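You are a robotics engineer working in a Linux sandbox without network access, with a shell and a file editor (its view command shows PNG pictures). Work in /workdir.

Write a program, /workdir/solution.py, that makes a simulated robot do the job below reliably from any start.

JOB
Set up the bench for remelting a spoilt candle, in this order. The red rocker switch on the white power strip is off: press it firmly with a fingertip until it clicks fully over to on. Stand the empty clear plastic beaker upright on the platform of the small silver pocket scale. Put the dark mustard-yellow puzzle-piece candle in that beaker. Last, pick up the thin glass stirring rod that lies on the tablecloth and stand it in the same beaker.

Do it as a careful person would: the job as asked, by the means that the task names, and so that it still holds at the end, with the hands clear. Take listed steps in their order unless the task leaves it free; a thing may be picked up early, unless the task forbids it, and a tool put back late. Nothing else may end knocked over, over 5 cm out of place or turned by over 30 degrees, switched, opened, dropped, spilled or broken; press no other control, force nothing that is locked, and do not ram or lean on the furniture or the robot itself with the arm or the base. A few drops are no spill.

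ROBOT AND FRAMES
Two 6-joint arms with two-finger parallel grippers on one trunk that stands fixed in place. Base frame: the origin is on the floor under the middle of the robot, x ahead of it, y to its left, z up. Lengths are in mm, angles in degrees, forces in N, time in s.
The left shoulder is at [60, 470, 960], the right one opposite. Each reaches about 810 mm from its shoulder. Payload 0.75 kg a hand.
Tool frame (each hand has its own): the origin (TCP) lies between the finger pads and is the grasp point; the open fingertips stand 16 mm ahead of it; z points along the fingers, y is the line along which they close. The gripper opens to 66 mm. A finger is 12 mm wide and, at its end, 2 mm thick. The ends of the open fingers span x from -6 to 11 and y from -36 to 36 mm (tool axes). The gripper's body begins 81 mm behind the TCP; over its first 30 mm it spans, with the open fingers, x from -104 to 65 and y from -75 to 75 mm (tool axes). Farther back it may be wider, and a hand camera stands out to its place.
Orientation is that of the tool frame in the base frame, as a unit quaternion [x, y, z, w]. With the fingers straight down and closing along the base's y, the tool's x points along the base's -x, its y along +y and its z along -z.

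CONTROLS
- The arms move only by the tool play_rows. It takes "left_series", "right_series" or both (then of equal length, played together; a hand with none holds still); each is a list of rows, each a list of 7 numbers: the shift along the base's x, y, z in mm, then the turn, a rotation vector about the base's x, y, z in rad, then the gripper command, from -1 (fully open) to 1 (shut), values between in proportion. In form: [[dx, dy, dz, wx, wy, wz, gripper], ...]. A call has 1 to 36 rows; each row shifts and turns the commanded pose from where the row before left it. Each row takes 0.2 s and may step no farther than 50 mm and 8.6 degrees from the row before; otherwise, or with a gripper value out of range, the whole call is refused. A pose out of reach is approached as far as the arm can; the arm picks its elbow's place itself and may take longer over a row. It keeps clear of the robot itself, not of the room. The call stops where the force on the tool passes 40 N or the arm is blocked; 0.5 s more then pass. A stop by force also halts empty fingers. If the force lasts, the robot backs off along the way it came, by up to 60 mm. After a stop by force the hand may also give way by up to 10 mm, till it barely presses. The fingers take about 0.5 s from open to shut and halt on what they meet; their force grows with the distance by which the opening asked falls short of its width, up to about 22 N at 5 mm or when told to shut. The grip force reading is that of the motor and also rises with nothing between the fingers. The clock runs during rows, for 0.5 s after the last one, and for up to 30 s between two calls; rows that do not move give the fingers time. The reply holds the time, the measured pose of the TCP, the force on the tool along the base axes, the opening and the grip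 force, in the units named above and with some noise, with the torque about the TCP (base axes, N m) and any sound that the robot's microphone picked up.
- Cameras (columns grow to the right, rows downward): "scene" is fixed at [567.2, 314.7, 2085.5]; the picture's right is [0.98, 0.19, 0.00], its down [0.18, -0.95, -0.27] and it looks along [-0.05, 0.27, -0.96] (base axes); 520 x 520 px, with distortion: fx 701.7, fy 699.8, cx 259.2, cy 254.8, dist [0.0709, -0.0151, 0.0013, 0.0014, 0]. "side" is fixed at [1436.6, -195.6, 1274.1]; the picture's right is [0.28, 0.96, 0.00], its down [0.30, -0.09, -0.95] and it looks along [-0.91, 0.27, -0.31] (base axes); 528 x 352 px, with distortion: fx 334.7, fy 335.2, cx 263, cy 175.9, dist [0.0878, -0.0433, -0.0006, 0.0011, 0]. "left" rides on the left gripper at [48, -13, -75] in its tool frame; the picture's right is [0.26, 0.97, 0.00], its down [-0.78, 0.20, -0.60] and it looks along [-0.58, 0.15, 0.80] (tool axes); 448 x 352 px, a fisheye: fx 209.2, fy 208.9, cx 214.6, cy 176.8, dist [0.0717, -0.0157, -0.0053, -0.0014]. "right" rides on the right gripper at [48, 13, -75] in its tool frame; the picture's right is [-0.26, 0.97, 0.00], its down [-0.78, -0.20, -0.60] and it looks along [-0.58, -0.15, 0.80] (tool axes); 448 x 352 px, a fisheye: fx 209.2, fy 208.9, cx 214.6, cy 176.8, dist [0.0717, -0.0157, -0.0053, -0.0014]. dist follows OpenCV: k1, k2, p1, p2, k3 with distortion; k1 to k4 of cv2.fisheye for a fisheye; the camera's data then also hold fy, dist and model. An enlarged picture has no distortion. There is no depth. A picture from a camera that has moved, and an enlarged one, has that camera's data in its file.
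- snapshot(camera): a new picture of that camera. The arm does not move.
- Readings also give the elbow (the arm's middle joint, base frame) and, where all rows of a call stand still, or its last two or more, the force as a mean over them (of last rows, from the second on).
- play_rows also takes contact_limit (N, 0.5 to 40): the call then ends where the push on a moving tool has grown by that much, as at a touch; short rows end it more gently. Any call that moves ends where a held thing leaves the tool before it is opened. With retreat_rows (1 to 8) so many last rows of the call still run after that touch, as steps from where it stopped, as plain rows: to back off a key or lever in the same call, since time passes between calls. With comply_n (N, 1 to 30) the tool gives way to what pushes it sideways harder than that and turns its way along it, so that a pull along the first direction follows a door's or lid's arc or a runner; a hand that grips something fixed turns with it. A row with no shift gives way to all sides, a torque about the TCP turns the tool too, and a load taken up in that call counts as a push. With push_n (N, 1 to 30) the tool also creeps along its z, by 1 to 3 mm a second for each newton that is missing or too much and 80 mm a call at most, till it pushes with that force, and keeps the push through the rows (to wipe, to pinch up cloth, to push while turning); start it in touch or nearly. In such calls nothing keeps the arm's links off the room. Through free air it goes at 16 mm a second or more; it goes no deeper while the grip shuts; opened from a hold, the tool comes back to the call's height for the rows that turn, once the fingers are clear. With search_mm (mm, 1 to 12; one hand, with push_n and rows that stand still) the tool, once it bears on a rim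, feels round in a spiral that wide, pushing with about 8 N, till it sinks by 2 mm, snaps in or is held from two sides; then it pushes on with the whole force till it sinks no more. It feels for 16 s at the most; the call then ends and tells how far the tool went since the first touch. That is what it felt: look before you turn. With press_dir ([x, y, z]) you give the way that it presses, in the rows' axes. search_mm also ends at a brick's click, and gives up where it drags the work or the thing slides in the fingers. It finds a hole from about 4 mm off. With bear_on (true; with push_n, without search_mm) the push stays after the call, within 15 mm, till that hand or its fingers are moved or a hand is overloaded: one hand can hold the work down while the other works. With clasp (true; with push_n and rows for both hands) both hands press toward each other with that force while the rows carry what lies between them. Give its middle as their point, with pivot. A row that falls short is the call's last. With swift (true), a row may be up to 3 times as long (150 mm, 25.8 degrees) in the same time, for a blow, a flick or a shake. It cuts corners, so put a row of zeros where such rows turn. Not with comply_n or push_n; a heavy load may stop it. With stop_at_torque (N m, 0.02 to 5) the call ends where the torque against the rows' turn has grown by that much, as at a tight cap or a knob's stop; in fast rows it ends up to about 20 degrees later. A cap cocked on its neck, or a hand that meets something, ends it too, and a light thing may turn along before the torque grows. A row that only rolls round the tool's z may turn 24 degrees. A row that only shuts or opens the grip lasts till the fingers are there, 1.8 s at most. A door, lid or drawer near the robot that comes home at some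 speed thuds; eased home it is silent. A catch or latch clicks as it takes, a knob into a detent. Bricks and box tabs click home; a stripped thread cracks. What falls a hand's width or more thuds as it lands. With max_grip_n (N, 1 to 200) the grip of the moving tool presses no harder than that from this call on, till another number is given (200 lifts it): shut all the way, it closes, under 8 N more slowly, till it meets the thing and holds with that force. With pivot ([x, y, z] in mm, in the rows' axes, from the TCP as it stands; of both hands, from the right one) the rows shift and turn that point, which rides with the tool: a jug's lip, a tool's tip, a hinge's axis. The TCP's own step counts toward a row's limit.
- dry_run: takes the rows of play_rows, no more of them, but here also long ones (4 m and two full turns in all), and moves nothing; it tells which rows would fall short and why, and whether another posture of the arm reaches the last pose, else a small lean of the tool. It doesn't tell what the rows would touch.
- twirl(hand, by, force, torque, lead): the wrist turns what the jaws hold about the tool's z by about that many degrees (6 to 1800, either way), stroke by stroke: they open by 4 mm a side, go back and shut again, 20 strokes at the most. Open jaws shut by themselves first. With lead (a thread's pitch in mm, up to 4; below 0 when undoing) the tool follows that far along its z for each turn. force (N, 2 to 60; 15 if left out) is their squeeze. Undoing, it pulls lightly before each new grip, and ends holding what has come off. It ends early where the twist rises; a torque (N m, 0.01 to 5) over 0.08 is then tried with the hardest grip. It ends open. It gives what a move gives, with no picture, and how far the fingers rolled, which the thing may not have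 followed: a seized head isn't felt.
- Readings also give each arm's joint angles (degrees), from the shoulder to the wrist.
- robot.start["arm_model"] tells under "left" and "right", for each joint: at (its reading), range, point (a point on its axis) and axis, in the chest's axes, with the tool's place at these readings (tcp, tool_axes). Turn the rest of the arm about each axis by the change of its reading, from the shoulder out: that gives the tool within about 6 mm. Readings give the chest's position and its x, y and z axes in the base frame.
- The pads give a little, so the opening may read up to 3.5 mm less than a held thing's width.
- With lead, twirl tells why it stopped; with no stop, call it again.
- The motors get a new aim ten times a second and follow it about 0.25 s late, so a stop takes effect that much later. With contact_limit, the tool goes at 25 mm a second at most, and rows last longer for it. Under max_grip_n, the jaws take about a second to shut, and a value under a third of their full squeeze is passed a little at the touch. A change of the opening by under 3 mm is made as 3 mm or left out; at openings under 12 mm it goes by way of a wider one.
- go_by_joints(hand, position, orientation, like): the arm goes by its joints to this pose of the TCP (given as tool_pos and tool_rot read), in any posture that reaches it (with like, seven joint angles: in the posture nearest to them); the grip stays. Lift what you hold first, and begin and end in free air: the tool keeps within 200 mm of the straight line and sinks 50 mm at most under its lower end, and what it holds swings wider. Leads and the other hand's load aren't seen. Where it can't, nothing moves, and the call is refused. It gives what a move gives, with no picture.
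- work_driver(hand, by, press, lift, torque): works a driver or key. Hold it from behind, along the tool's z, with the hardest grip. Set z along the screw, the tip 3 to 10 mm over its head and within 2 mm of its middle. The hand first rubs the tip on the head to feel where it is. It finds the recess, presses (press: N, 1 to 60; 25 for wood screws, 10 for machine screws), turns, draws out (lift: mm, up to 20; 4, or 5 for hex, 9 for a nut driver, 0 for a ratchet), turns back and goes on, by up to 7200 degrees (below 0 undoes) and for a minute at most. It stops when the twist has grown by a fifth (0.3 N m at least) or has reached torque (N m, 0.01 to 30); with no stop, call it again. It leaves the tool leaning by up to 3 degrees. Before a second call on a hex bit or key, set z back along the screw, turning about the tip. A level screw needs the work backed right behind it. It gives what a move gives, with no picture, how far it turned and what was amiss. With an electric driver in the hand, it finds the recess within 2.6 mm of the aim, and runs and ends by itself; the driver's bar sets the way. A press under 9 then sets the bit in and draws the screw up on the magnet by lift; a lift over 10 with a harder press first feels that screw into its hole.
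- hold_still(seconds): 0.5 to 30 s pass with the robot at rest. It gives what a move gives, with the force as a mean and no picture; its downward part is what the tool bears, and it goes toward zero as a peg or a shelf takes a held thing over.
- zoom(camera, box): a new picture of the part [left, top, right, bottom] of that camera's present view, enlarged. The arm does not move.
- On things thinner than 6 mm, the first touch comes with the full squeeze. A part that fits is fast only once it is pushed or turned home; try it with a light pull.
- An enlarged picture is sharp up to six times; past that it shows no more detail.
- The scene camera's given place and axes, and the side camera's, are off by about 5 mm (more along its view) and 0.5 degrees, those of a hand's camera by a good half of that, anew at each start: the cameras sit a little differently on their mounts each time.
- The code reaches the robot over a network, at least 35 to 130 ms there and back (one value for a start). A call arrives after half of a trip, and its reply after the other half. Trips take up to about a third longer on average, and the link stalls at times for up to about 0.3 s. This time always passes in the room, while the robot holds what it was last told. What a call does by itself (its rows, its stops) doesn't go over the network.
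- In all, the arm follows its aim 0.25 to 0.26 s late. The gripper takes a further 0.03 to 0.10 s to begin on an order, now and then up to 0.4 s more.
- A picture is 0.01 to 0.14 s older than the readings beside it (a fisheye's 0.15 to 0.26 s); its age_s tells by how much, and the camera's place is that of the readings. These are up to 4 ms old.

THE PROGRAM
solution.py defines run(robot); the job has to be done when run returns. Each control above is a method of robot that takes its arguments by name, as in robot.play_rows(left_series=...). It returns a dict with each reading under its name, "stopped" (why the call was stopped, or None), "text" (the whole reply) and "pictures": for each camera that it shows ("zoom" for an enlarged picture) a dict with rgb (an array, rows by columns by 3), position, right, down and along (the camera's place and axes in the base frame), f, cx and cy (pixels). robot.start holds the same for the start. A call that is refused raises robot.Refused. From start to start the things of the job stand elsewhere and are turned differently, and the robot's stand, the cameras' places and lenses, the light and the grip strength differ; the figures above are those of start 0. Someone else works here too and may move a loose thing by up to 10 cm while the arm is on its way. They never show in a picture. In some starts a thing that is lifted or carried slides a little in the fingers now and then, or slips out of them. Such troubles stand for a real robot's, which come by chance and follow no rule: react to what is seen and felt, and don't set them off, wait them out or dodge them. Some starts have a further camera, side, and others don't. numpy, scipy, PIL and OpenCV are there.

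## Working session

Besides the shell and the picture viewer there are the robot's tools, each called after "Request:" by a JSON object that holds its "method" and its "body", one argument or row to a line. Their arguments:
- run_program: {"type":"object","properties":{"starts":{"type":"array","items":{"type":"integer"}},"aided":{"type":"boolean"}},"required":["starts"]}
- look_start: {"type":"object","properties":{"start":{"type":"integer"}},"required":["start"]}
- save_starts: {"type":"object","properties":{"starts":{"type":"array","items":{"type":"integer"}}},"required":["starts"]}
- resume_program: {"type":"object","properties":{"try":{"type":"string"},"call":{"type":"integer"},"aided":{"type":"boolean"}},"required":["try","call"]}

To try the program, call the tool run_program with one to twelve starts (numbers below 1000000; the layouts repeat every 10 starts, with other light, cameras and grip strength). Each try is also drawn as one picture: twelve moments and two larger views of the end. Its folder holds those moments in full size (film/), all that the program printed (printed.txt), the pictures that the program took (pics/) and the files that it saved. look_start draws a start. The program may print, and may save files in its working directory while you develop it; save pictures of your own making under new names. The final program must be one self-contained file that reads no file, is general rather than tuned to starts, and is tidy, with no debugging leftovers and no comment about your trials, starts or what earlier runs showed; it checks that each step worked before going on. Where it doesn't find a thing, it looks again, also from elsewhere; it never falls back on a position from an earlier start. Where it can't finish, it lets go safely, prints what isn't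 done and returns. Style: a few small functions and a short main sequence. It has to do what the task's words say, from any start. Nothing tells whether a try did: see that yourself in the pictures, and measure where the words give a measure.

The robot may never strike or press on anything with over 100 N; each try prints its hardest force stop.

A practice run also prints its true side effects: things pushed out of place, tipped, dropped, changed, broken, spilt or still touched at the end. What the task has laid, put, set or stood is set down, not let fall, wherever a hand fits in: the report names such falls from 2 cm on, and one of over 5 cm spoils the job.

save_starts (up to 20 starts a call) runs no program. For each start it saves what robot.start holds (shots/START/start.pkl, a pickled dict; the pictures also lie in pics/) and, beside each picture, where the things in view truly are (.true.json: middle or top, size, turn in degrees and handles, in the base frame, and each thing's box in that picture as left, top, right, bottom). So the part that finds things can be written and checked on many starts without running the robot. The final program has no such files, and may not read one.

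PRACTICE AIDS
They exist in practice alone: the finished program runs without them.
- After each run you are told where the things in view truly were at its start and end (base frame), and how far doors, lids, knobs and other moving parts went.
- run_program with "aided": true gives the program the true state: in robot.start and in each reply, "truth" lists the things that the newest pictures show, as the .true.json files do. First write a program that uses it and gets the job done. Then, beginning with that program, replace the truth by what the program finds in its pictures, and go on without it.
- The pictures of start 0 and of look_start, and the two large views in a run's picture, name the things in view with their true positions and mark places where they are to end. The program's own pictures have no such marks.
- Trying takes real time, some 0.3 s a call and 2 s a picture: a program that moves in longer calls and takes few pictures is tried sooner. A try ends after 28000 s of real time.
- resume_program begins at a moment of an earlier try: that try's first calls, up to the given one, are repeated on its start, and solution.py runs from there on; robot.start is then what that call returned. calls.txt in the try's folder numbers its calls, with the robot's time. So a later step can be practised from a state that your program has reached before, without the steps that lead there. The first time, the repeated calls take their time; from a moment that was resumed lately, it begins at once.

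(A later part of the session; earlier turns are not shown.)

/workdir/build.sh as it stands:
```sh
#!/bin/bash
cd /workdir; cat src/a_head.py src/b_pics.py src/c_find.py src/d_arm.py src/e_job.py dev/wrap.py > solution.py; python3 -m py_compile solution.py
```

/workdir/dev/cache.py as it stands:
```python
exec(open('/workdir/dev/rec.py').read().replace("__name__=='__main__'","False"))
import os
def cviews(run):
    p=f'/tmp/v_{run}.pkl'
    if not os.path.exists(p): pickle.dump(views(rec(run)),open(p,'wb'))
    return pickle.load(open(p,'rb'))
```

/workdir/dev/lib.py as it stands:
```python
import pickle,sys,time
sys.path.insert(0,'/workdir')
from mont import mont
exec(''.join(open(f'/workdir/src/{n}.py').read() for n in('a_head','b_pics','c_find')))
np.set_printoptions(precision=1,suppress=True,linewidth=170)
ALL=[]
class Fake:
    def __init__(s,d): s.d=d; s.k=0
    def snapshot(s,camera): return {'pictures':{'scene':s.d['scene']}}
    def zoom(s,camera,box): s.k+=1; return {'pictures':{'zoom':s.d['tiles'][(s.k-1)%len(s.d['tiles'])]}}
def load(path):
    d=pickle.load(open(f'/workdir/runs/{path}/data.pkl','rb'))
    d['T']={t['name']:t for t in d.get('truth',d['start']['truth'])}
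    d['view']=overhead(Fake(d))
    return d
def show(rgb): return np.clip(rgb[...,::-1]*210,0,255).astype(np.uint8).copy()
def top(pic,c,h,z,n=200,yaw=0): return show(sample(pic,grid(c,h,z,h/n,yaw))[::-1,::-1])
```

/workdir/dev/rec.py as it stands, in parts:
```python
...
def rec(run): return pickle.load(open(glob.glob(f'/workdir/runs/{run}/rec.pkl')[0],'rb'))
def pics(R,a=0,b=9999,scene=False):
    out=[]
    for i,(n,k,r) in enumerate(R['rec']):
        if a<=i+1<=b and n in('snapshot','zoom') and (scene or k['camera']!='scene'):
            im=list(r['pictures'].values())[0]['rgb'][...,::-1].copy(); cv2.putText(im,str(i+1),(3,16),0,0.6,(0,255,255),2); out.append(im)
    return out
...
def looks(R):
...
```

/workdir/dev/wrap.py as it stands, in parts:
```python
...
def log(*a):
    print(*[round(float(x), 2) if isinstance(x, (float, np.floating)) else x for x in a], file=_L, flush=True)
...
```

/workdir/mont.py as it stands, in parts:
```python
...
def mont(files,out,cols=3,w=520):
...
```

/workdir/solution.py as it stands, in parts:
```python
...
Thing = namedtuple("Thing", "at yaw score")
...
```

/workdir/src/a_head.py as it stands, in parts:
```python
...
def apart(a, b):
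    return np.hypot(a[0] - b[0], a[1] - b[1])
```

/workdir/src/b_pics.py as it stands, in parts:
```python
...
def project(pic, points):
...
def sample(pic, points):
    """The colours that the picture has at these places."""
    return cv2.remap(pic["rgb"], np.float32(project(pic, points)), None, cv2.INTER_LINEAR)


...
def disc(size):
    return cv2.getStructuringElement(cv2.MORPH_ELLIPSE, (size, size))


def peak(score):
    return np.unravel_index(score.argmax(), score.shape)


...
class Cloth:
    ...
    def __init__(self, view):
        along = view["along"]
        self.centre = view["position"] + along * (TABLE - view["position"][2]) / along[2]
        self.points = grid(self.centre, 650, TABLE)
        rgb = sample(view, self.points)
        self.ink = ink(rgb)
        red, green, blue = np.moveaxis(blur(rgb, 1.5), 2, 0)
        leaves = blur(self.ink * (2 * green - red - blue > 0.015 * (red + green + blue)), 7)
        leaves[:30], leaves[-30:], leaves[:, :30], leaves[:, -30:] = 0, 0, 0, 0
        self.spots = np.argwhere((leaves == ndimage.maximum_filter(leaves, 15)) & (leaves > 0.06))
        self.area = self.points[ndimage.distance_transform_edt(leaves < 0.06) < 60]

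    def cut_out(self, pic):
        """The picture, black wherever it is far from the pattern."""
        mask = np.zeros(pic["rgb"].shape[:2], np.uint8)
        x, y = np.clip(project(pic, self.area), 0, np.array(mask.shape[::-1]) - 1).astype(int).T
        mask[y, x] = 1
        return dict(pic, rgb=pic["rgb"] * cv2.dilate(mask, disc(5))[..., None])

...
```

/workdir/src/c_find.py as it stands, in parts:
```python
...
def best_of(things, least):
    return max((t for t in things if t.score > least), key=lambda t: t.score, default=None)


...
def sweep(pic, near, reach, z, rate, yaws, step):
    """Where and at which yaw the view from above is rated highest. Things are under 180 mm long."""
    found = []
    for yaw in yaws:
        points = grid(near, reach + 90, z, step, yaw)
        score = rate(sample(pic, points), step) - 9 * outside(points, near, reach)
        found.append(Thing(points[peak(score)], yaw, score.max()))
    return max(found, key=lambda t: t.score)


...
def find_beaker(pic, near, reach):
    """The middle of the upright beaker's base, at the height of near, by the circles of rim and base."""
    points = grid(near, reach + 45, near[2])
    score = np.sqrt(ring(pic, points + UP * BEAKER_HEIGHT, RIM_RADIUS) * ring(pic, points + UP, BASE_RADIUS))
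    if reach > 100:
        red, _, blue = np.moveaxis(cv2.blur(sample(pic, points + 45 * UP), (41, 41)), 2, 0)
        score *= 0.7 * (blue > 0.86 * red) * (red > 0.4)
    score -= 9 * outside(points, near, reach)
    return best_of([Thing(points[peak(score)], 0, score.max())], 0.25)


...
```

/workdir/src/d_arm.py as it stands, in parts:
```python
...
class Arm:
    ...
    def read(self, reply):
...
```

```bash
cd /workdir && awk '/find rod/{n++} n>=2' runs/016_start33/log.txt | head -48 | cut -c1-210; python3 dev/rec.py 016_start33 250 420 0 0 br
```

```text
find rod Thing(at=array([332.8, -64.1, 762.5]), yaw=0.5, score=0.9246008992195129)
on scale Thing(at=array([500.8,  27.8, 777. ]), yaw=0, score=0.5095665658160913) Thing(at=array([495.8,  27.8, 777. ]), yaw=180, score=0.92594313621521)
way rod 6.65 -10.93 right [180.5  10.    0. ] [39.   0.3  0.4] goal [ 22.5 -15.4 122.3] giver 6.65 right taker -14.04 right
  #166 t=205 r n=33 tip [371.1 -69.4 833.9] lag [ 0.5 -2.5  4. ] ang [179.2  13.2   1.2] F [3.3 3.7 5.2] w 26.3 
  look #168 sure=True jump [ 2.6 -4.5 -0.8] [-0.4  0.4 -0. ] tip [373.7 -73.9 833.1] q [47.7, 45.9, 0.0, 60.3, 6.0, 84.9, -131.0]
  #169 t=207 r n=2 tip [372.2 -68.6 791.8] lag [ 0.4 -4.4  1. ] ang [180.4  10.9   1.5] F [4.8 4.9 3.7] w 26.3 
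  #170 t=208 r n=1 tip [372.4 -63.7 783.6] lag [ 0.7 -4.2  1.5] ang [180.2   9.8   0.2] F [4.7 4.8 4.8] w 26.3 
  look #172 sure=True jump [-0.1  0.1  0.3] [-0.  -0.2 -0. ] tip [372.3 -63.6 783.8] q [49.3, 48.2, 0.0, 65.3, 4.5, 74.0, -131.5]
sight rod Thing(at=array([327.8, -64.1, 762.5]), yaw=0.0, score=0.8458382487297058) was [332.8 -64.1 762.5] 0.5 located True
  #174 t=211 r n=2 tip [368.9 -64.6 763.8] lag [ 2.4 -5.1  2.5] ang [180.    9.4   0.2] F [2.2 1.5 4.7] w 26.3 
  #175 t=212 r n=1 tip [366.8 -64.2 762.7] lag [ 2.4 -5.5  1.4] ang [180.1   9.5   0.3] F [3.8 3.8 4.1] w 26.3 
  #176 t=213 r n=1 tip [367.1 -63.5 762.1] lag [ 2.7 -4.9  8.8] ang [180.1   9.5   0.1] F [ 7.6  7.2 13.4] w 25.2 
  #177 t=214 r n=0 tip [367.2 -63.2 762.2] lag [ 2.7 -4.6  8.8] ang [180.    9.4   0. ] F [ 3.5  0.8 12.1] w 3.6 
  #178 t=216 r n=5 tip [370.7 -56.3 780.2] lag [ -4.1 -10.7 -24.2] ang [180.4   8.1  -1.6] F [ 0.  -1.3 -9.7] w 3.6 
  #179 t=218 r n=2 tip [374.9 -50.1 802.8] lag [ -3.2  -8.9 -21.8] ang [180.4   6.4  -3.6] F [ 5.5  5.2 -7.8] w 3.6 
  #180 t=225 r n=30 tip [ 527.2    3.1 1021.1] lag [  2.5   0.1 -12.8] ang [193.9 -64.9   4.2] F [ 6.7 12.   2. ] w 3.6 
  look #182 sure=True jump [ 7.2 -4.4  5.9] [ 0.9  1.6 -0.4] tip [ 534.4   -1.3 1027. ] q [57.3, 35.3, 0.0, 66.3, -68.7, 45.0, -101.4]
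  #183 t=227 r n=2 tip [ 527.3    7.8 1010.1] lag [ 3.  -2.9  1.4] ang [193.3 -67.1   1. ] F [2.5 1.6 4.5] w 3.6 
  #184 t=228 r n=1 tip [524.1  11.3 999.1] lag [ 3.6 -3.5 -0.9] ang [194.8 -67.7  -0.1] F [2.2 2.8 4.2] w 3.6 
  look #186 sure=True jump [-1.2 -1.5  0.8] [ 0.4 -0.   0. ] tip [522.9   9.9 999.9] q [58.7, 36.4, 0.0, 72.7, -82.5, 41.3, -83.5]
  #187 t=231 r n=5 tip [523.8  11.3 953.2] lag [ 3.2 -4.   2.6] ang [194.6 -68.   -0.5] F [0.4 1.7 5.4] w 3.6 
  #188 t=233 r n=5 tip [528.7  13.8 931.1] lag [ 7.3 -2.1 33.3] ang [194.7 -71.   -0.6] F [-0.3 -5.2 18.7] w 3.6 
  #189 t=235 r n=3 tip [522.6  14.1 889. ] lag [ 6.5 -0.8 22.6] ang [194.9 -67.4  -0. ] F [ 4.8  4.9 11.9] w 3.6 
  #190 t=237 r n=0 tip [522.6  14.  888.5] lag [ 6.6 -0.9 22.2] ang [195.  -67.2   0.4] F [-1.6 -2.5  0.3] w 21.6 
  #191 t=239 r n=6 tip [471.7  -9.  907.1] lag [  2.   -4.5 -23.2] ang [194.  -68.4   2.1] F [ 9.2 15.6 -8.7] w 21.6 
  #192 t=240 r n=2 tip [471.4 -13.6 958.7] lag [  0.7  -4.7 -27.4] ang [194.  -68.3   4. ] F [ 1.1  0.1 -9.5] w 21.6 
  #194 t=251 r n=42 tip [ 236.4 -433.1 1093. ] lag [ 4.  -1.   2.1] ang [ 3.3 -1.1  4. ] F [8.7 3.1 8.9] w 21.6 
find scale None
find scale None
  #215 t=272 l n=12 tip [467.  239.2 992.3] lag [-1.   1.5  3.6] ang [-29.5  -0.5  -1.3] F [-21.2  11.9  -7.8] w 0.0 
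  look #217 sure=True jump [6.3 0.4 1.3] [0.3 1.1 0.1] tip [473.3 239.6 993.6] q [29.8, 26.3, 0.0, 62.7, -0.1, 92.2, -1.3]
  #218 t=276 l n=12 tip [ 241.7  445.  1098.9] lag [ 2.8 -1.7  8. ] ang [-0.5  0.6 -0.9] F [10.7 -3.9  7. ] w 0.0 
find scale None
  #219 t=281 l n=11 tip [528.3 471.9 992.6] lag [-1.8 -1.2  3.7] ang [ 0.5  0.  -1.1] F [-21.3   0.1  -8. ] w 0.0 
  look #221 sure=False jump [0. 0. 0.] [0. 0. 0.] tip [528.3 471.9 992.6] q [0.7, 23.2, 0.0, 67.8, -0.1, 88.7, -0.6]
  #222 t=285 l n=11 tip [ 243.2  447.7 1096.7] lag [3.4 0.2 5.6] ang [-0.3 -0.  -1. ] F [10.4  0.1  7.1] w 0.0 
  #223 t=289 l n=14 tip [330.9  89.9 991.2] lag [-0.2  0.7  2.3] ang [-54.3  -1.   -1.8] F [-13.6  19.5  -8.6] w 0.0 
  look #225 sure=True jump [-8.4 -2.6  1.4] [-0.3 -1.2  0.1] tip [322.5  87.4 992.6] q [54.9, 24.7, 0.0, 65.6, -0.2, 90.6, -1.1]
  #226 t=294 l n=14 tip [ 246.3  449.2 1101.3] lag [ 5.4 -0.   6.6] ang [-0.5  0.8 -1.2] F [ 9.5 -0.9  4.5] w 0.0 
find scale None
  #227 t=297 l n=13 tip [ 328.   551.4 1066.4] lag [0. 0. 0.] ang [17.4  1.5 -4. ] F [ 2.3 -2.4  2.9] w 0.0 stopped in row 8 (left hand): the force on the tool passed its limit at 49 N (the readings are from af
TROUBLE the left arm was stopped (stopped in row 8 (left hand): the force on the tool passed its limit at 49 N (the readings are from after the stop); the commanded pose is now the measured one)
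STEP stand the beaker on the scale
find scale None
  #228 t=302 l n=6 tip [ 240.6  450.6 1095.4] lag [1.5 0.9 0.9] ang [-1.1 -0.6  0.2] F [11.  -0.2  6.6] w 0.0 
find scale None
  #239 t=312 l n=12 tip [463.6 242.3 981.4] lag [-2.9  4.8 -3.9] ang [-30.2  -1.    0.2] F [-19.8  11.8  -8.5] w 0.0 
  look #241 sure=True jump [ 1.5  1.7 -0.3] [ 0.1 -0.  -0. ] tip [465.1 244.  981.1] q [30.2, 25.7, 0.0, 66.2, -1.6, 89.9, -1.8]
250 b [481, 10, 822] yaw 129.0 tilt 0 z [777.0, 868.0]
250 r [498, 3, 849] yaw 102.0 tilt 147 z [781.0, 918.0]
```

```bash
cd /workdir && python3 dev/rec.py 016_start33 160 200 0 0 bcr; python3 - <<'EOF'
exec(open('/workdir/dev/cache.py').read())
R=rec('016_start33'); ims=pics(R,178,187)
V=cviews('016_start33')
for i,v,T in V:
    if 140<i<200: ims.append(top(v,[495,25,0],90,799,224))
mont(ims,'pics/a.png',4,448)
EOF
```

```text
160 b [507, 21, 822] yaw 167.0 tilt 0 z [777.0, 868.0]
160 c [502, 17, 803] yaw -131.0 tilt 0 z [781.0, 825.0]
160 r [342, -72, 762] yaw 91.0 tilt 90 z [759.0, 766.0]
177 r [342, -69, 763] yaw 89.0 tilt 90 z [759.0, 766.0]
178 r [345, -63, 780] yaw 90.0 tilt 91 z [775.0, 785.0]
179 r [350, -56, 802] yaw 91.0 tilt 93 z [795.0, 809.0]
180 r [525, -7, 989] yaw 126.0 tilt 164 z [912.0, 1067.0]
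181 r [525, -7, 989] yaw 125.0 tilt 164 z [912.0, 1067.0]
183 r [519, 4, 971] yaw 126.0 tilt 167 z [893.0, 1050.0]
184 r [516, 7, 960] yaw 127.0 tilt 168 z [881.0, 1039.0]
185 r [516, 8, 960] yaw 127.0 tilt 168 z [881.0, 1039.0]
187 r [516, 9, 913] yaw 127.0 tilt 168 z [834.0, 992.0]
188 b [506, 20, 822] yaw 167.0 tilt 1 z [776.0, 868.0]
188 c [501, 15, 804] yaw -133.0 tilt 8 z [779.0, 829.0]
188 r [518, 9, 891] yaw 131.0 tilt 164 z [814.0, 969.0]
189 b [483, 14, 822] yaw 149.0 tilt 0 z [777.0, 868.0]
189 c [481, 14, 803] yaw -151.0 tilt 0 z [781.0, 825.0]
189 r [506, 7, 852] yaw 128.0 tilt 152 z [780.0, 925.0]
190 b [483, 14, 822] yaw 148.0 tilt 0 z [777.0, 868.0]
190 c [481, 14, 803] yaw -152.0 tilt 0 z [781.0, 825.0]
190 r [502, 13, 849] yaw 120.0 tilt 147 z [781.0, 918.0]
191 b [481, 10, 822] yaw 129.0 tilt 0 z [777.0, 868.0]
191 c [476, 10, 803] yaw -171.0 tilt 0 z [781.0, 825.0]
191 r [498, 3, 849] yaw 102.0 tilt 147 z [781.0, 918.0]
```

View /workdir/pics/a.png

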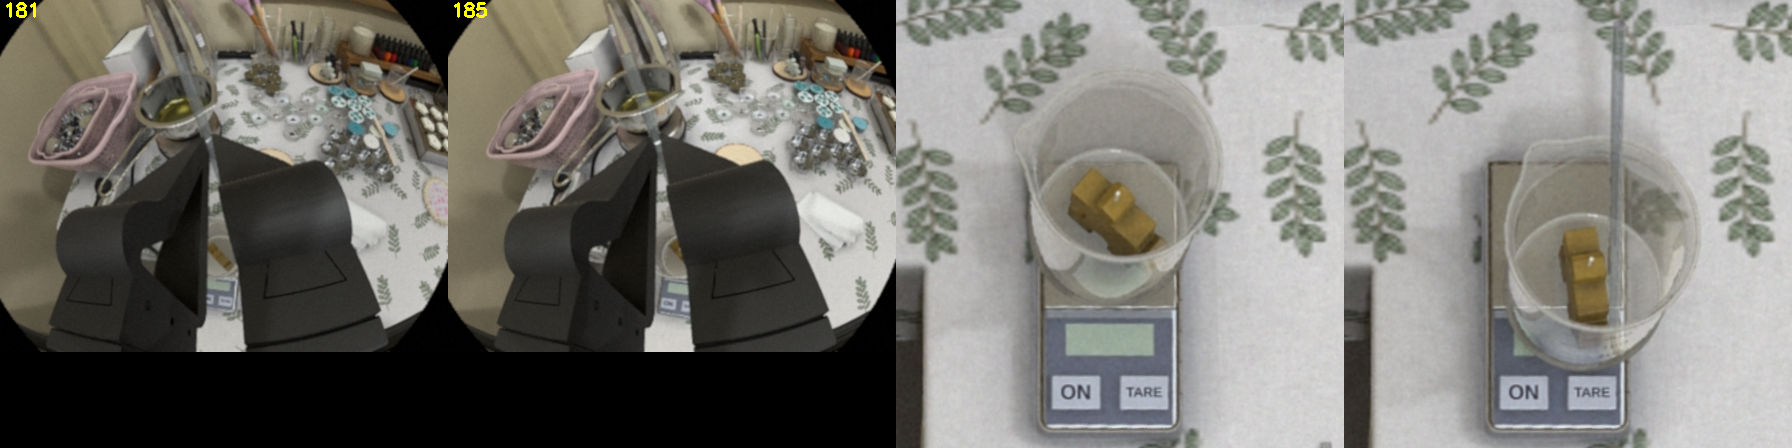

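```bash
cd /workdir && cat > t30.py <<'EOF'
exec(open('/workdir/dev/cache.py').read())
import re
for run in sys.argv[1:]:
    R=rec(run); est=R['est']; L=open(f'runs/{run}/log.txt').read()
    m=re.search(r'find scale Thing\(at=array\(\[(.*?)\]',L); sc=np.array([float(x) for x in m.group(1).split(',')])
    off=np.array([t for t in R['start']['truth'] if t['name']=='scale platform'][0]['top'])-sc
    print(run,'off',off); inhand=None; poses=dict(est)
    for i,(n,k,r) in enumerate(R['rec']):
        if n=='look': poses[i+1]=dict(k,width=None,look=1)
    w=0
    for i in sorted(poses):
        e=poses[i]; w=e['width'] if e['width'] is not None else w
        r=R['rec'][i-1-('look' in e)][2]; T={t['name']:t for t in r.get('truth',[])}.get('glass stirring rod')
        if T is None or not 2<w<6: inhand=None if not 2<w<6 else inhand; continue
        c=np.array(T['centre'])-off
        if np.linalg.norm(c-e['tip'])>60: continue
        loc=e['rot'].T@(c-e['tip'])
        if inhand is None: inhand=loc
        print('  ',i,'look' if 'look' in e else '    ','z',round(e['tip'][2]),'in hand',loc,'world err',e['rot']@(loc-inhand),'tilt',T['tilt'],'foot z',T['foot_top_z'][0], R['rec'][i-1][2].get('good',''))
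EOF
python3 t30.py 016_start32 016_start33 016_start34 016_start35 016_start36 016_start37
```

```text
016_start32 off [-0.3  2.   0. ]
   213      z 759 in hand [25.7 -2.4  0.7] world err [0. 0. 0.] tilt 90 foot z 760.0 
   214      z 782 in hand [25.8 -2.   0.4] world err [0.  0.4 0.4] tilt 91 foot z 780.0 
   215      z 798 in hand [25.4 -1.7  0.8] world err [ 0.3  0.7 -0.1] tilt 92 foot z 794.0 
   217      z 1037 in hand [25.5  1.3 -0.6] world err [-3.6 -1.2  0.7] tilt 167 foot z 936.0 
   219 look z 1037 in hand [25.5  1.3 -0.6] world err [-3.6 -1.2  0.7] tilt 167 foot z 936.0 
   220      z 1012 in hand [25.2  1.1 -1.8] world err [-3.5 -2.2  1.5] tilt 168 foot z 910.0 
   221      z 1001 in hand [25.6  0.8 -1. ] world err [-3.1 -1.6  0.8] tilt 168 foot z 899.0 
   223 look z 1001 in hand [25.6  0.8 -1. ] world err [-3.1 -1.6  0.8] tilt 168 foot z 899.0 
   224      z 952 in hand [25.3  1.6 -1.2] world err [-4.  -1.6  1.1] tilt 168 foot z 850.0 
   225      z 945 in hand [25.6  0.8 -1.4] world err [-3.2 -1.9  1. ] tilt 167 foot z 843.0 
   226      z 943 in hand [26.   1.  -1.3] world err [-3.4 -1.9  0.5] tilt 167 foot z 841.0 
   227      z 941 in hand [25.5  1.1 -0.9] world err [-3.5 -1.4  0.9] tilt 166 foot z 840.0 
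   228      z 952 in hand [25.4  1.8 -0.8] world err [-4.2 -1.3  0.9] tilt 168 foot z 850.0 
   229      z 913 in hand [25.6  2.1 -1.5] world err [-4.5 -2.1  1. ] tilt 168 foot z 811.0 
   230      z 898 in hand [25.6  2.1 -1.3] world err [-4.4 -1.9  0.9] tilt 168 foot z 796.0 
016_start33 off [ 8.2 -7.8  0. ]
   177      z 762 in hand [-33.1  -2.    4.6] world err [0. 0. 0.] tilt 90 foot z 759.0 
   178      z 780 in hand [-33.5  -1.3   5. ] world err [-0.4 -0.7 -0.3] tilt 91 foot z 775.0 
   179      z 803 in hand [-32.8  -2.2   4.6] world err [0.3 0.2 0. ] tilt 93 foot z 795.0 
   180      z 1021 in hand [-33.5  -2.6   3.9] world err [-1.   0.4 -0.1] tilt 164 foot z 912.0 
   182 look z 1027 in hand [-41.1  -8.2   1.9] world err [-7.3  4.3 -6.2] tilt 164 foot z 912.0 
   183      z 1010 in hand [-41.8  -8.3   1.2] world err [-7.8  4.5 -6.8] tilt 167 foot z 893.0 
   184      z 999 in hand [-41.9  -7.4   1.1] world err [-7.8  3.6 -6.8] tilt 168 foot z 881.0 
   186 look z 1000 in hand [-42.   -9.2   3. ] world err [-6.6  5.8 -7.6] tilt 168 foot z 881.0 
   187      z 953 in hand [-42.7  -8.9   2.1] world err [-7.6  5.3 -7.8] tilt 168 foot z 834.0 
   188      z 931 in hand [-43.7  -7.3  -3.5] world err [-12.1   2.3  -7.3] tilt 164 foot z 814.0 
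   189      z 889 in hand [-43.3  -7.1  -7.7] world err [-16.1   0.9  -4.6] tilt 152 foot z 780.0 
016_start34 off [ 2.1 -8.3  0. ]
   185      z 758 in hand [25.4  1.   0.7] world err [0. 0. 0.] tilt 90 foot z 760.0 
   186      z 779 in hand [24.5  0.6 -0. ] world err [ 1.  -0.4  0.5] tilt 91 foot z 779.0 
   187      z 798 in hand [24.4  0.8  0.5] world err [ 1.  -0.2  0. ] tilt 92 foot z 796.0 
   189      z 1043 in hand [26.3 -4.3  1.2] world err [ 5.3  0.2 -0.9] tilt 167 foot z 940.0 
   191 look z 1043 in hand [26.3 -4.3  1.2] world err [ 5.3  0.2 -0.9] tilt 167 foot z 940.0 
   192      z 1013 in hand [26.5 -4.3  1.1] world err [ 5.3  0.1 -1.2] tilt 167 foot z 910.0 
   193      z 1001 in hand [25.5 -4.1  1.4] world err [ 5.1  0.8 -0.4] tilt 167 foot z 898.0 
   195 look z 1001 in hand [25.5 -4.1  1.4] world err [ 5.1  0.8 -0.4] tilt 167 foot z 898.0 
   196      z 950 in hand [25.7 -3.7  1.5] world err [ 4.7  0.7 -0.6] tilt 167 foot z 847.0 
   197      z 898 in hand [25.7 -2.5  1.4] world err [ 3.5  0.6 -0.6] tilt 167 foot z 795.0 
016_start35 off [-1.9 -9.5  0. ]
   183      z 762 in hand [40.6  2.4  6.1] world err [0. 0. 0.] tilt 90 foot z 760.0 
   184      z 781 in hand [40.9  2.5  6.4] world err [-0.3  0.  -0.3] tilt 92 foot z 774.0 
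   185      z 801 in hand [40.6  1.7  6. ] world err [ 0.  -0.7  0.1] tilt 94 foot z 791.0 
   186      z 1041 in hand [48.5 -1.6  9.1] world err [-0.2 -4.2 -8.4] tilt 168 foot z 914.0 
   188 look z 1041 in hand [48.5 -1.6  9.1] world err [-0.2 -4.2 -8.4] tilt 168 foot z 914.0 
   189      z 1010 in hand [48.5 -1.6  8.9] world err [-0.4 -4.  -8.4] tilt 167 foot z 883.0 
   190      z 1002 in hand [49.  -1.6  9.3] world err [-0.2 -4.  -9. ] tilt 168 foot z 875.0 
   192 look z 1002 in hand [49.4 -1.6  8.4] world err [-1.2 -4.  -9. ] tilt 168 foot z 874.0 
   193      z 949 in hand [48.3 -1.2  9.5] world err [ 0.3 -3.5 -8.4] tilt 168 foot z 822.0 
   194      z 908 in hand [49.1 -1.9  7.7] world err [-1.5 -4.3 -8.5] tilt 167 foot z 781.0 
   195      z 907 in hand [49.1 -1.5  6. ] world err [-3.  -4.  -7.9] tilt 166 foot z 781.0 
016_start36 off [3.8 0.6 0. ]
   151      z 762 in hand [40.4 -1.7  9.3] world err [0. 0. 0.] tilt 90 foot z 760.0 
   152      z 780 in hand [40.4 -1.4 10.2] world err [-0.1  0.3 -0.9] tilt 92 foot z 774.0 
   153      z 799 in hand [40.5 -0.9  9.6] world err [-0.1  0.7 -0.3] tilt 93 foot z 789.0 
   155      z 1041 in hand [46.1 -1.  10. ] world err [-0.2  1.7 -5.5] tilt 170 foot z 916.0 
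   157 look z 1041 in hand [46.1 -1.  10. ] world err [-0.2  1.7 -5.5] tilt 170 foot z 916.0 
   158      z 1014 in hand [46.3 -0.5  9.5] world err [-0.2  2.7 -5.4] tilt 168 foot z 890.0 
   159      z 1003 in hand [45.8 -0.6  9.3] world err [-0.3  2.6 -4.8] tilt 168 foot z 879.0 
   161 look z 1003 in hand [46.7 -0.6  9.7] world err [-0.3  2.6 -5.8] tilt 168 foot z 879.0 
   162      z 952 in hand [46.6 -1.   9.1] world err [-0.9  2.7 -5.5] tilt 169 foot z 827.0 
   163      z 944 in hand [45.9 -1.4  9.6] world err [-0.9  2.1 -4.9] tilt 166 foot z 821.0 
   164      z 944 in hand [46.7 -1.1  9.3] world err [-0.9  2.8 -5.6] tilt 166 foot z 820.0 
   165      z 944 in hand [46.6 -1.   9.4] world err [-0.9  2.7 -5.5] tilt 166 foot z 820.0 
   166      z 943 in hand [46.  -1.3  9.6] world err [-0.9  2.2 -5. ] tilt 166 foot z 820.0 
   167      z 908 in hand [46.2 -1.5  9.1] world err [-1.2  2.5 -5. ] tilt 167 foot z 785.0 
   168      z 904 in hand [46.  -1.5  9.2] world err [-1.1  2.3 -5. ] tilt 167 foot z 781.0 
016_start37 off [2.5 9.1 0. ]
   148      z 761 in hand [39.6 -0.4  4.8] world err [0. 0. 0.] tilt 90 foot z 760.0 
   149      z 784 in hand [39.2 -0.7  5.2] world err [ 0.4 -0.3 -0.4] tilt 92 foot z 780.0 
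   150      z 799 in hand [39.3  0.3  5.9] world err [ 0.1  0.6 -1.1] tilt 92 foot z 792.0 
   151      z 1031 in hand [47.4 -1.1  3.7] world err [-4.2  0.5 -6.7] tilt 166 foot z 907.0 
   153 look z 1031 in hand [47.4 -1.1  3.7] world err [-4.2  0.5 -6.7] tilt 166 foot z 907.0 
   154      z 1013 in hand [48.  -0.7  3.6] world err [-4.2  0.8 -7.4] tilt 168 foot z 888.0 
   155      z 1001 in hand [48.8 -1.   3. ] world err [-5.   0.7 -7.9] tilt 168 foot z 877.0 
   157 look z 1001 in hand [48.8 -1.   3. ] world err [-5.   0.7 -7.9] tilt 168 foot z 876.0 
   158      z 946 in hand [47.8 -0.1  3.1] world err [-4.4  1.5 -7. ] tilt 167 foot z 822.0 
   159      z 943 in hand [47.5 -0.7  3.1] world err [-4.5  0.9 -6.6] tilt 167 foot z 819.0 
   160      z 943 in hand [47.9 -0.3  2.9] world err [-4.7  1.4 -6.9] tilt 167 foot z 819.0 
   161      z 948 in hand [48.  -0.2  3.9] world err [-3.8  1.2 -7.4] tilt 167 foot z 824.0 
   162      z 909 in hand [47.8  0.3  2.8] world err [-4.6  2.  -6.8] tilt 168 foot z 785.0 
   163      z 905 in hand [48.2 -0.1  2.4] world err [-5.2  1.6 -7.1] tilt 167 foot z 781.0 
   164      z 904 in hand [47.7 -0.4  1.8] world err [-5.5  1.4 -6.5] tilt 167 foot z 781.0 
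```

```bash
cd /workdir && for s in 32 34 35 36 37; do echo "== $s"; grep -E "^(sight|find rod|fingers|TROUBLE|standing|patch)" runs/016_start$s/log.txt | uniq | sed 's/Thing(at=array(//; s/score=\(0\...\)[0-9]*/\1/; s/yaw=\([-0-9]*\.\?[0-9]\?\)[0-9]*/\1/' | cut -c1-120; done; for s in 32 34; do python3 dev/rec.py 016_start$s 0 215 0 0 r | head -4; done; grep -B4 "TROUBLE" runs/016_start35/log.txt | cut -c1-170; grep -h "on scale" runs/016_start3[2-7]/log.txt | sed 's/Thing(at=array(//g; s/score=\(0\...\)[0-9]*/\1/g' | uniq
```

```text
== 32
fingers left [ 2.   0.8 19.4] 0.61
fingers left [ 2.5  0.9 19. ] 0.39
fingers left [ 1.8  1.6 19.1] 0.32
fingers left [ 2.2  0.9 18.6] 0.47
fingers left [ 2.   1.2 18.8] 0.51
fingers left [ 3.1  0.7 18.8] 0.16
TROUBLE the left camera doesn't make out the fingers and the cloth
fingers left [ 1.9  1.  18.8] 0.26
fingers left [ 2.4  1.  19.1] 0.12
sight switch [519.3, 259.5, 793. ]), 360.0, 0.65) was [519.3 259.  793. ] 360.0 located True
fingers right [ 3.8 -0.7 18.3] 1.29
fingers right [ 3.6 -0.9 18.1] 1.04
sight beaker [ 472.3, -116. ,  760. ]), 0, 0.35) was [ 472.3 -116.   760. ] 0 located True
sight beaker [ 476.3, -117. ,  760. ]), 0, 0.34) was [ 472.3 -116.   760. ] 0 located True
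patch 0 False
sight candle [354.4,  73.8, 760. ]), 186, 0.86) was [348.2  79.6 760. ] 0 located False
sight beaker [506.3,  19. , 777. ]), 0, 0.39) was [506.3  18.  777. ] 0 located True
patch 631 [ 2.5 -1.  22. ]
find rod [274.3, -19. , 762.5]), -0.5, 0.86)
sight rod [259.3, -19. , 762.5]), -0.5, 0.66) was [274.3 -19.  762.5] -0.5 located False
TROUBLE the rod is no longer seen where it was
patch 632 [ 2.5 -1.9 22. ]
standing 0.07
find rod [274.3, -19. , 762.5]), -0.5, 0.86)
sight rod [261.3, -19. , 762.5]), -0.5, 0.73) was [274.3 -19.  762.5] -0.5 located True
patch 603 [ 5.1 -1.7 22. ]
standing 0.61
== 34
fingers left [ 1.2 -5.9 32.4] 12.96
fingers left [ 5.3 -2.3 13.9] 0.04
fingers left [ 5.8 -1.2 13.8] 0.23
fingers left [ 5.4 -1.9 14.1] 0.0
sight switch [514.4, 270.3, 793. ]), 360.0, 0.64) was [514.4 269.8 793. ] 0.0 located True
fingers right [ 1.5  3.6 19. ] 1.18
fingers right [ 1.7  3.1 19. ] 1.25
sight beaker [ 447.9, -147.7,  760. ]), 0, 0.44) was [ 448.9 -146.7  760. ] 0 located True
sight beaker [ 448.9, -149.7,  760. ]), 0, 0.31) was [ 447.9 -147.7  760. ] 0 located True
patch 0 False
sight candle [318.9, -56.3, 760. ]), 258, 0.89) was [317.9 -58.2 760. ] 254 located True
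sight beaker [503.9,  27.3, 777. ]), 0, 0.37) was [505.9  26.3 777. ] 0 located True
patch 728 [-2.3  1.5 22. ]
find rod [270.9, -12.6, 762.5]), -0.5, 0.87)
sight rod [254.9, -11.8, 762.5]), 0.5, 0.63) was [270.9 -12.6 762.5] -0.5 located True
TROUBLE the rod is no longer seen where it was
patch 732 [-2.3  1.4 22. ]
standing 0.03
find rod [270.9, -12.6, 762.5]), -0.5, 0.87)
sight rod [257.9, -11.8, 762.5]), 0.5, 0.69) was [270.9 -12.6 762.5] -0.5 located True
patch 574 [ 0.4  1.9 22. ]
standing 0.67
== 35
fingers left [-8.  -2.3 44.5] 19.0
fingers left [-2.4  1.5 19.2] 0.42
fingers left [-1.6  2.5 19. ] 0.39
fingers left [-2.1  2.  19. ] 0.44
sight switch [567.8, 424.8, 793. ]), 7.1, 0.67) was [567.9 424.7 793. ] 4.4 located True
sight beaker [511.9, -55.5, 760. ]), 0, 0.40) was [512.9 -56.5 760. ] 0 located True
sight beaker None was [511.9 -55.5 760. ] 0 located True
TROUBLE the left arm fell short
patch 0 False
sight candle [335.7,  43.3, 760. ]), 142, 0.82) was [335.7  43.  760. ] 142 located True
sight beaker [560.9, 179.5, 777. ]), 0, 0.44) was [559.9 180.5 777. ] 0 located True
patch 833 [ 3.8 -2.6 22. ]
find rod [323.9, 136.5, 762.5]), -0.5, 0.87)
sight rod [326.9, 137.5, 762.5]), 0.0, 0.81) was [323.9 136.5 762.5] -0.5 located False
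patch 755 [ 2.4  0.7 22. ]
standing 0.79
== 36
fingers left [ 8.4  1.8 20.5] 20.86
fingers left [ 3.6  1.7 17.4] 0.36
fingers left [ 3.9  2.  17.2] 0.71
sight switch [564.4, 415.8, 793. ]), 4.0, 0.65) was [564.2 415.4 793. ] 360.0 located True
sight beaker [423.2,  30.4, 760. ]), 0, 0.46) was [424.2  27.4 760. ] 0 located True
sight beaker [422.2,  28.4, 760. ]), 0, 0.35) was [423.2  30.4 760. ] 0 located True
patch 0 False
sight candle [406.1, -51.8, 760. ]), 194, 0.90) was [406.2 -52.2 760. ] 196 located True
sight beaker [557.2, 170.4, 777. ]), 0, 0.43) was [556.2 168.4 777. ] 0 located True
patch 633 [ 0.6 -3.1 22. ]
find rod [317.2, 130.4, 762.5]), 0.0, 0.88)
sight rod [321.2, 129.4, 762.5]), 0.0, 0.88) was [317.2 130.4 762.5] 0.0 located True
patch 534 [-2.3 -4.9 22. ]
standing 0.41
== 37
fingers left [ 5.2  0.6 27.8] 21.71
fingers left [ 2.   1.8 21.2] 0.3
fingers left [ 2.   0.7 21. ] 0.24
fingers left [ 2.5  1.5 21.1] 0.1
sight switch [516.5, 304.9, 793. ]), 360.0, 0.67) was [516.5 304.9 793. ] 360.0 located True
sight beaker [424.5, -78.1, 760. ]), 0, 0.45) was [425.5 -77.1 760. ] 0 located True
sight beaker [426.5, -80.1, 760. ]), 0, 0.29) was [424.5 -78.1 760. ] 0 located True
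patch 0 False
sight candle [414.6, 113.9, 760. ]), 174, 0.89) was [414.4 112.3 760. ] 176 located False
sight beaker [500.5,  60.9, 777. ]), 0, 0.49) was [500.5  59.9 777. ] 0 located True
patch 1260 [-6.5 -6.2 22. ]
find rod [271.5,  21.9, 762.5]), 0.0, 0.92)
sight rod [272.5,  20.8, 762.5]), -0.5, 0.82) was [271.5  21.9 762.5] 0.0 located False
patch 1094 [-9.1 -8.2 22. ]
standing 0.7
1 r [275, -20, 762] yaw -90.0 tilt 90 z [760.0, 765.0]
213 r [276, -18, 763] yaw -89.0 tilt 90 z [760.0, 765.0]
214 r [281, -8, 785] yaw -89.0 tilt 91 z [780.0, 789.0]
215 r [284, -3, 800] yaw -89.0 tilt 92 z [794.0, 806.0]
1 r [275, -20, 762] yaw -90.0 tilt 90 z [760.0, 765.0]
185 r [275, -21, 762] yaw -91.0 tilt 90 z [760.0, 765.0]
186 r [278, -11, 783] yaw -91.0 tilt 91 z [779.0, 787.0]
187 r [280, -5, 801] yaw -91.0 tilt 92 z [796.0, 807.0]
  #70 t=72 l n=0 tip [533.8 -29.6 834.8] lag [ 1.1  2.1 -2.7] ang [-28.4  40.   -6.3] F [ 5.3 -5.4  7.6] w 5.4 
  look #72 sure=True jump [ 0.2 -0.1  0.2] [-0.1  0.1  0.3] tip [534.  -29.7 835. ] q [50.3, 52.3, 0.0, 56.3, -17.1, 32.9, 32.0]
sight beaker None was [511.9 -55.5 760. ] 0 located True
  #74 t=74 l n=5 tip [535.1 -30.2 848.8] lag [ -2.    6.2 -39.5] ang [-28.   40.8  -6.5] F [ 8.  -7.5 -7.6] w 5.1 
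TROUBLE the left arm fell short
--
  #90 t=106 l n=2 tip [588.1 191.  913.2] lag [ 1.9 -4.2 38.8] ang [-50.9  43.3  -8.2] F [ 4.9 -0.5  7.1] w 5.1 
  #91 t=108 l n=4 tip [586.1 195.4 865.9] lag [ 2.5 -4.6 39.3] ang [-50.4  40.   -7.4] F [3.1 0.3 4. ] w 5.1 
  look #93 sure=True jump [ 1.   0.3 -0.3] [-0.1  0.  -0.1] tip [587.1 195.7 865.6] q [20.3, 35.0, 0.0, 83.5, 42.6, 36.7, -60.0]
  #94 t=110 l n=2 tip [586.1 196.1 852.8] lag [ 2.9 -4.4 40.3] ang [-50.4  40.1  -7.3] F [4.4 0.  5.9] w 5.1 
TROUBLE the left arm fell short
on scale None [504.3,  18. , 777. ]), yaw=179, 0.91)
on scale [506.3,  18. , 777. ]), yaw=0, 0.46) [504.3,  18. , 777. ]), yaw=179, 0.89)
on scale [506.3,  19. , 777. ]), yaw=0, 0.46) [504.3,  18. , 777. ]), yaw=179, 0.89)
on scale [506.3,  18. , 777. ]), yaw=0, 0.47) [504.3,  18. , 777. ]), yaw=179, 0.88)
on scale None [495.8,  27.8, 777. ]), yaw=180, 0.92)
on scale [500.8,  27.8, 777. ]), yaw=0, 0.48) [495.8,  27.8, 777. ]), yaw=180, 0.92)
on scale [500.8,  27.8, 777. ]), yaw=0, 0.49) [495.8,  27.8, 777. ]), yaw=180, 0.92)
on scale [500.8,  27.8, 777. ]), yaw=0, 0.50) [495.8,  27.8, 777. ]), yaw=180, 0.92)
on scale None [501.9,  28.3, 777. ]), yaw=180, 0.91)
on scale [505.9,  26.3, 777. ]), yaw=0, 0.57) [501.9,  29.3, 777. ]), yaw=181, 0.82)
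on scale [505.9,  27.3, 777. ]), yaw=0, 0.58) [501.9,  29.3, 777. ]), yaw=181, 0.82)
on scale [505.9,  27.3, 777. ]), yaw=0, 0.58) [501.9,  28.3, 777. ]), yaw=180, 0.82)
on scale [505.9,  27.3, 777. ]), yaw=0, 0.54) [501.9,  29.3, 777. ]), yaw=181, 0.82)
on scale None [555.9, 179.5, 777. ]), yaw=181, 0.93)
on scale [559.9, 180.5, 777. ]), yaw=0, 0.46) [555.9, 179.5, 777. ]), yaw=181, 0.93)
on scale [559.9, 179.5, 777. ]), yaw=0, 0.42) [555.9, 179.5, 777. ]), yaw=181, 0.93)
on scale None [550.2, 169.4, 777. ]), yaw=180, 0.91)
on scale [556.2, 168.4, 777. ]), yaw=0, 0.45) [550.2, 169.4, 777. ]), yaw=180, 0.84)
on scale [555.2, 173.4, 777. ]), yaw=0, 0.46) [550.2, 169.4, 777. ]), yaw=180, 0.84)
on scale [555.2, 173.4, 777. ]), yaw=0, 0.44) [550.2, 169.4, 777. ]), yaw=180, 0.84)
on scale None [501.5,  60.9, 777. ]), yaw=180, 0.92)
on scale [500.5,  59.9, 777. ]), yaw=0, 0.58) [501.5,  60.9, 777. ]), yaw=180, 0.74)
on scale [499.5,  59.9, 777. ]), yaw=0, 0.49) [501.5,  60.9, 777. ]), yaw=180, 0.73)
on scale [500.5,  60.9, 777. ]), yaw=0, 0.43) [501.5,  60.9, 777. ]), yaw=180, 0.73)
```

```bash
cd /workdir && cat > dev/replay.py <<'EOF'
import sys,pickle,resource,time,cProfile,pstats,os
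run=sys.argv[1]; src=open(sys.argv[2] if len(sys.argv)>2 else f'/workdir/runs/{run}/solution.py').read().split('# ---- dev wrapper')[0]
R=pickle.load(open(f'/workdir/runs/{run}/rec.pkl','rb')); rec=[r for r in R['rec'] if r[0]!='look']
rss=lambda: resource.getrusage(0).ru_maxrss//1024
last=[0]
def log(*a):
    if rss()>last[0]+15: last[0]=rss(); print('peak',last[0],'at',a[:2])
g={'log':log}; print('rec',rss()); exec(src,g); print('imports',rss())
class Fake:
    start=R['start']; i=0
    class Refused(Exception): pass
    def __getattr__(s,n):
        def call(**k):
            name,_,r=rec[s.i]; s.i+=1; assert name==n,(s.i,name,n); return r
        return call
p=cProfile.Profile()
try: p.runcall(g['run'],Fake())
except AssertionError as e: print('diverged',e)
print('end',rss()); pstats.Stats(p).sort_stats('cumtime').print_stats('<string>',16)
EOF
python3 dev/replay.py 016_start36 2>&1 | cut -c1-130 | grep -v '^$'
```

```text
rec 87
imports 175
peak 383 at ('STEP', 'switch on the power strip')
peak 706 at ('find', 'scale')
peak 943 at ('find', 'rod')
Done.
end 971
         3743589 function calls (3707439 primitive calls) in 27.292 seconds
   Ordered by: cumulative time
   List reduced from 567 to 128 due to restriction <'<string>'>
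   List reduced from 128 to 16 due to restriction <16>
   ncalls  tottime  percall  cumtime  percall filename:lineno(function)
        1    0.000    0.000   27.298   27.298 <string>:1034(run)
       22    0.000    0.000   25.821    1.174 <string>:1025(attempt)
       14    0.151    0.011   14.022    1.002 <string>:255(sweep)
       80    0.003    0.000   11.364    0.142 <string>:696(find)
        9    0.000    0.000   10.310    1.146 <string>:1036(<genexpr>)
        3    0.001    0.000    8.275    2.758 <string>:807(take)
       16    0.000    0.000    6.779    0.424 <string>:879(beaker_on_scale)
        4    0.000    0.000    6.637    1.659 <string>:886(beaker_is_placed)
        2    0.007    0.003    6.625    3.312 <string>:377(find_line)
        4    0.005    0.001    6.517    1.629 <string>:294(find_scale)
        5    0.001    0.000    6.049    1.210 <string>:673(survey)
        5    0.986    0.197    6.033    1.207 <string>:125(overhead)
        1    0.002    0.002    5.955    5.955 <string>:1002(move_rod)
      602    0.056    0.000    4.443    0.007 <string>:108(sample)
      120    0.090    0.001    4.029    0.034 <string>:368(rate_line)
       18    0.002    0.000    3.742    0.208 <string>:608(look)
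```

```bash
cd /workdir && cat > t31.py <<'EOF'
exec(open('/workdir/dev/cache.py').read())
ims=[]
for run,c in (('016_start32',[274.3,-19,762.5]),('016_start34',[270.9,-12.6,762.5]),('016_start33',[332.8,-64.1,762.5]),('016_start37',[271.5,21.9,762.5])):
    for i,w,z,T,k in looks(rec(run)):
        if z is not None and k['tip'][2]<790 and apart(k['tip'],c)<60: ims.append(top(z,c,110,762.5,200))
mont(ims,'pics/a.png',6,330)
EOF
python3 t31.py
```

```text
(no output)
```

View /workdir/pics/a.png

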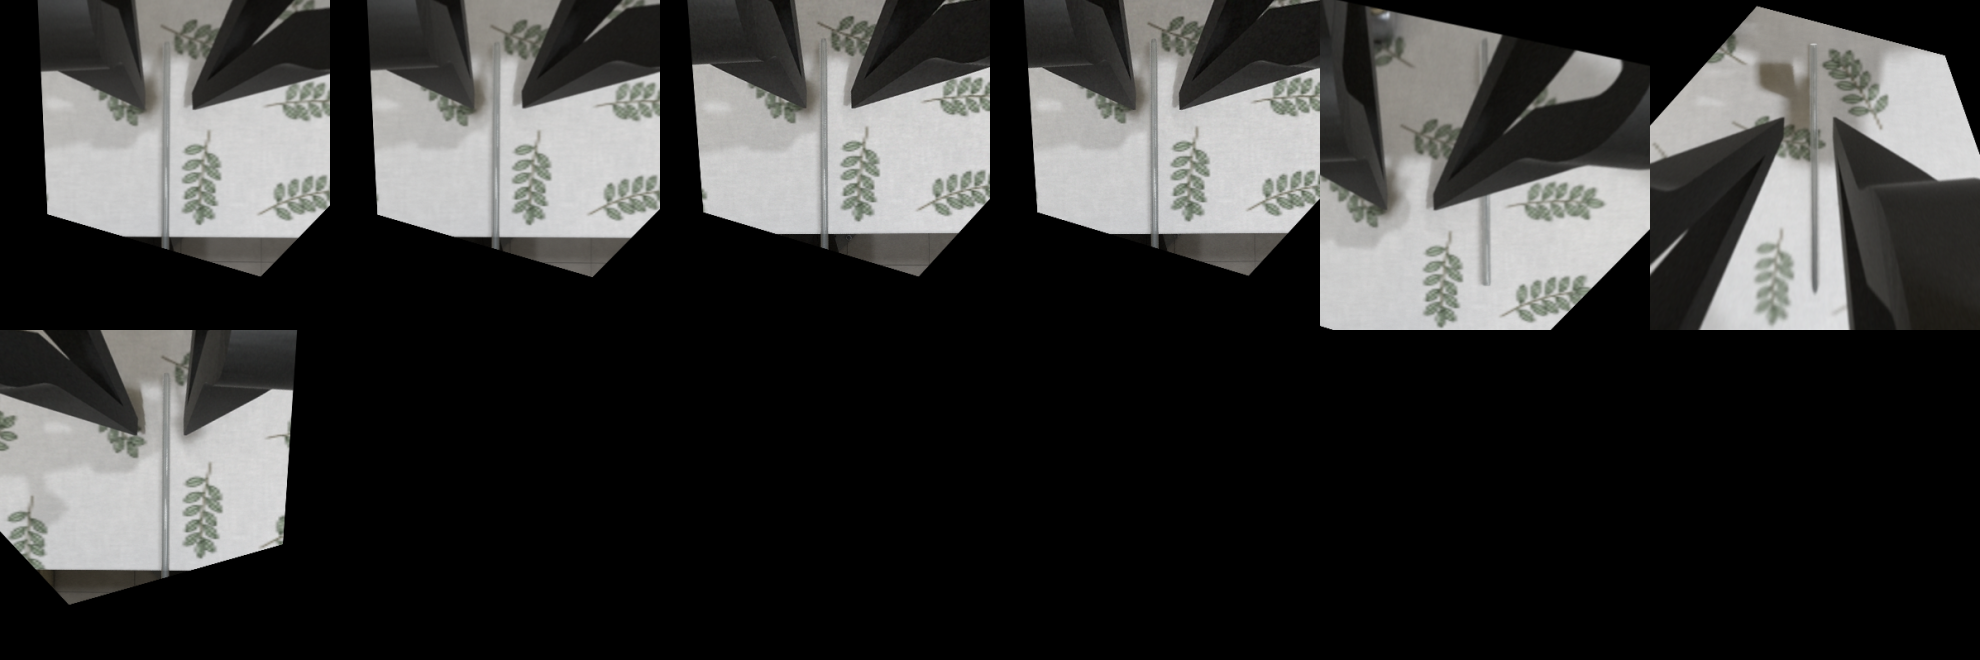

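```bash
cd /workdir && grep -h "^  #" runs/016_start3[2-7]/log.txt runs/015*/log.txt | python3 -c "
import sys,re
import numpy as np
prev=None; out=[]
for l in sys.stdin:
    m=re.search(r'n=(\d+) tip \[(.*?)\] lag \[(.*?)\] ang \[(.*?)\] F \[(.*?)\] w ([\d.]+)',l)
    if not m: continue
    n=int(m[1]); tip,lag,ang,F=(np.array(m[i].split(),float) for i in (2,3,4,5))
    if prev is not None and abs(ang[1])>55 and tip[2]<prev[2]-4 and tip[2]>910: out.append((round(tip[2]),lag[2],F[2]))
    prev=tip
print(out)
"
python3 - <<'EOF'
s=open('src/c_find.py').read()
s=s.replace("found.append(Thing(points[peak(score)], yaw, score.max()))","found.append(Thing(points[peak(score)].copy(), yaw, score.max()))")
s=s.replace("return best_of([Thing(points[peak(score)], 0, score.max())], 0.25)","return best_of([Thing(points[peak(score)].copy(), 0, score.max())], 0.25)")
open('src/c_find.py','w').write(s)
s=open('src/b_pics.py').read()
s=s.replace('''    return cv2.remap(pic["rgb"], np.float32(project(pic, points)), None, cv2.INTER_LINEAR)''','''    pixels = np.vstack([np.float32(project(pic, points[i:i + 200])) for i in range(0, len(points), 200)])
    return cv2.remap(pic["rgb"], pixels, None, cv2.INTER_LINEAR)''')
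s=s.replace("self.area = self.points[ndimage.distance_transform_edt(leaves < 0.06) < 60]","self.area = self.points[::2, ::2][ndimage.distance_transform_edt(leaves[::2, ::2] < 0.06) < 30]")
s=s.replace("cv2.dilate(mask, disc(5))","cv2.dilate(mask, disc(7))")
open('src/b_pics.py','w').write(s)
EOF
./build.sh; python3 dev/replay.py 016_start36 solution.py 2>&1 | cut -c1-130 | grep -v '^$' | head -12
```

```text
[(1012, np.float64(2.2), np.float64(5.2)), (1001, np.float64(2.1), np.float64(5.5)), (952, np.float64(4.5), np.float64(4.3)), (945, np.float64(-2.3), np.float64(2.1)), (913, np.float64(5.6), np.float64(4.3)), (1010, np.float64(1.4), np.float64(4.5)), (999, np.float64(-0.9), np.float64(4.2)), (953, np.float64(2.6), np.float64(5.4)), (931, np.float64(33.3), np.float64(18.7)), (1013, np.float64(3.6), np.float64(5.8)), (1001, np.float64(3.4), np.float64(5.7)), (950, np.float64(4.3), np.float64(4.3)), (1010, np.float64(1.2), np.float64(5.9)), (1002, np.float64(1.7), np.float64(6.2)), (949, np.float64(1.4), np.float64(6.6)), (1014, np.float64(4.3), np.float64(5.3)), (1003, np.float64(5.6), np.float64(6.2)), (952, np.float64(5.6), np.float64(6.6)), (944, np.float64(-1.6), np.float64(2.0)), (1013, np.float64(4.2), np.float64(4.7)), (1001, np.float64(4.5), np.float64(5.0)), (946, np.float64(3.0), np.float64(5.1)), (1001, np.float64(0.3), np.float64(5.1)), (951, np.float64(0.8), np.float64(5.7)), (1007, np.float64(3.3), np.float64(4.6)), (952, np.float64(4.5), np.float64(4.4)), (945, np.float64(-1.9), np.float64(0.8)), (1008, np.float64(-1.7), np.float64(6.1)), (952, np.float64(-0.1), np.float64(5.5)), (1008, np.float64(3.8), np.float64(5.9)), (1002, np.float64(-1.5), np.float64(4.6)), (957, np.float64(3.3), np.float64(5.9)), (998, np.float64(-11.2), np.float64(-0.1)), (962,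 np.float64(4.8), np.float64(5.4)), (950, np.float64(5.3), np.float64(5.4))]
rec 87
imports 175
peak 336 at ('STEP', 'switch on the power strip')
peak 425 at ('find', 'scale')
peak 562 at ('find', 'beaker')
Done.
end 562
         3794465 function calls (3758315 primitive calls) in 27.871 seconds
   Ordered by: cumulative time
   List reduced from 567 to 128 due to restriction <'<string>'>
   List reduced from 128 to 16 due to restriction <16>
   ncalls  tottime  percall  cumtime  percall filename:lineno(function)
```

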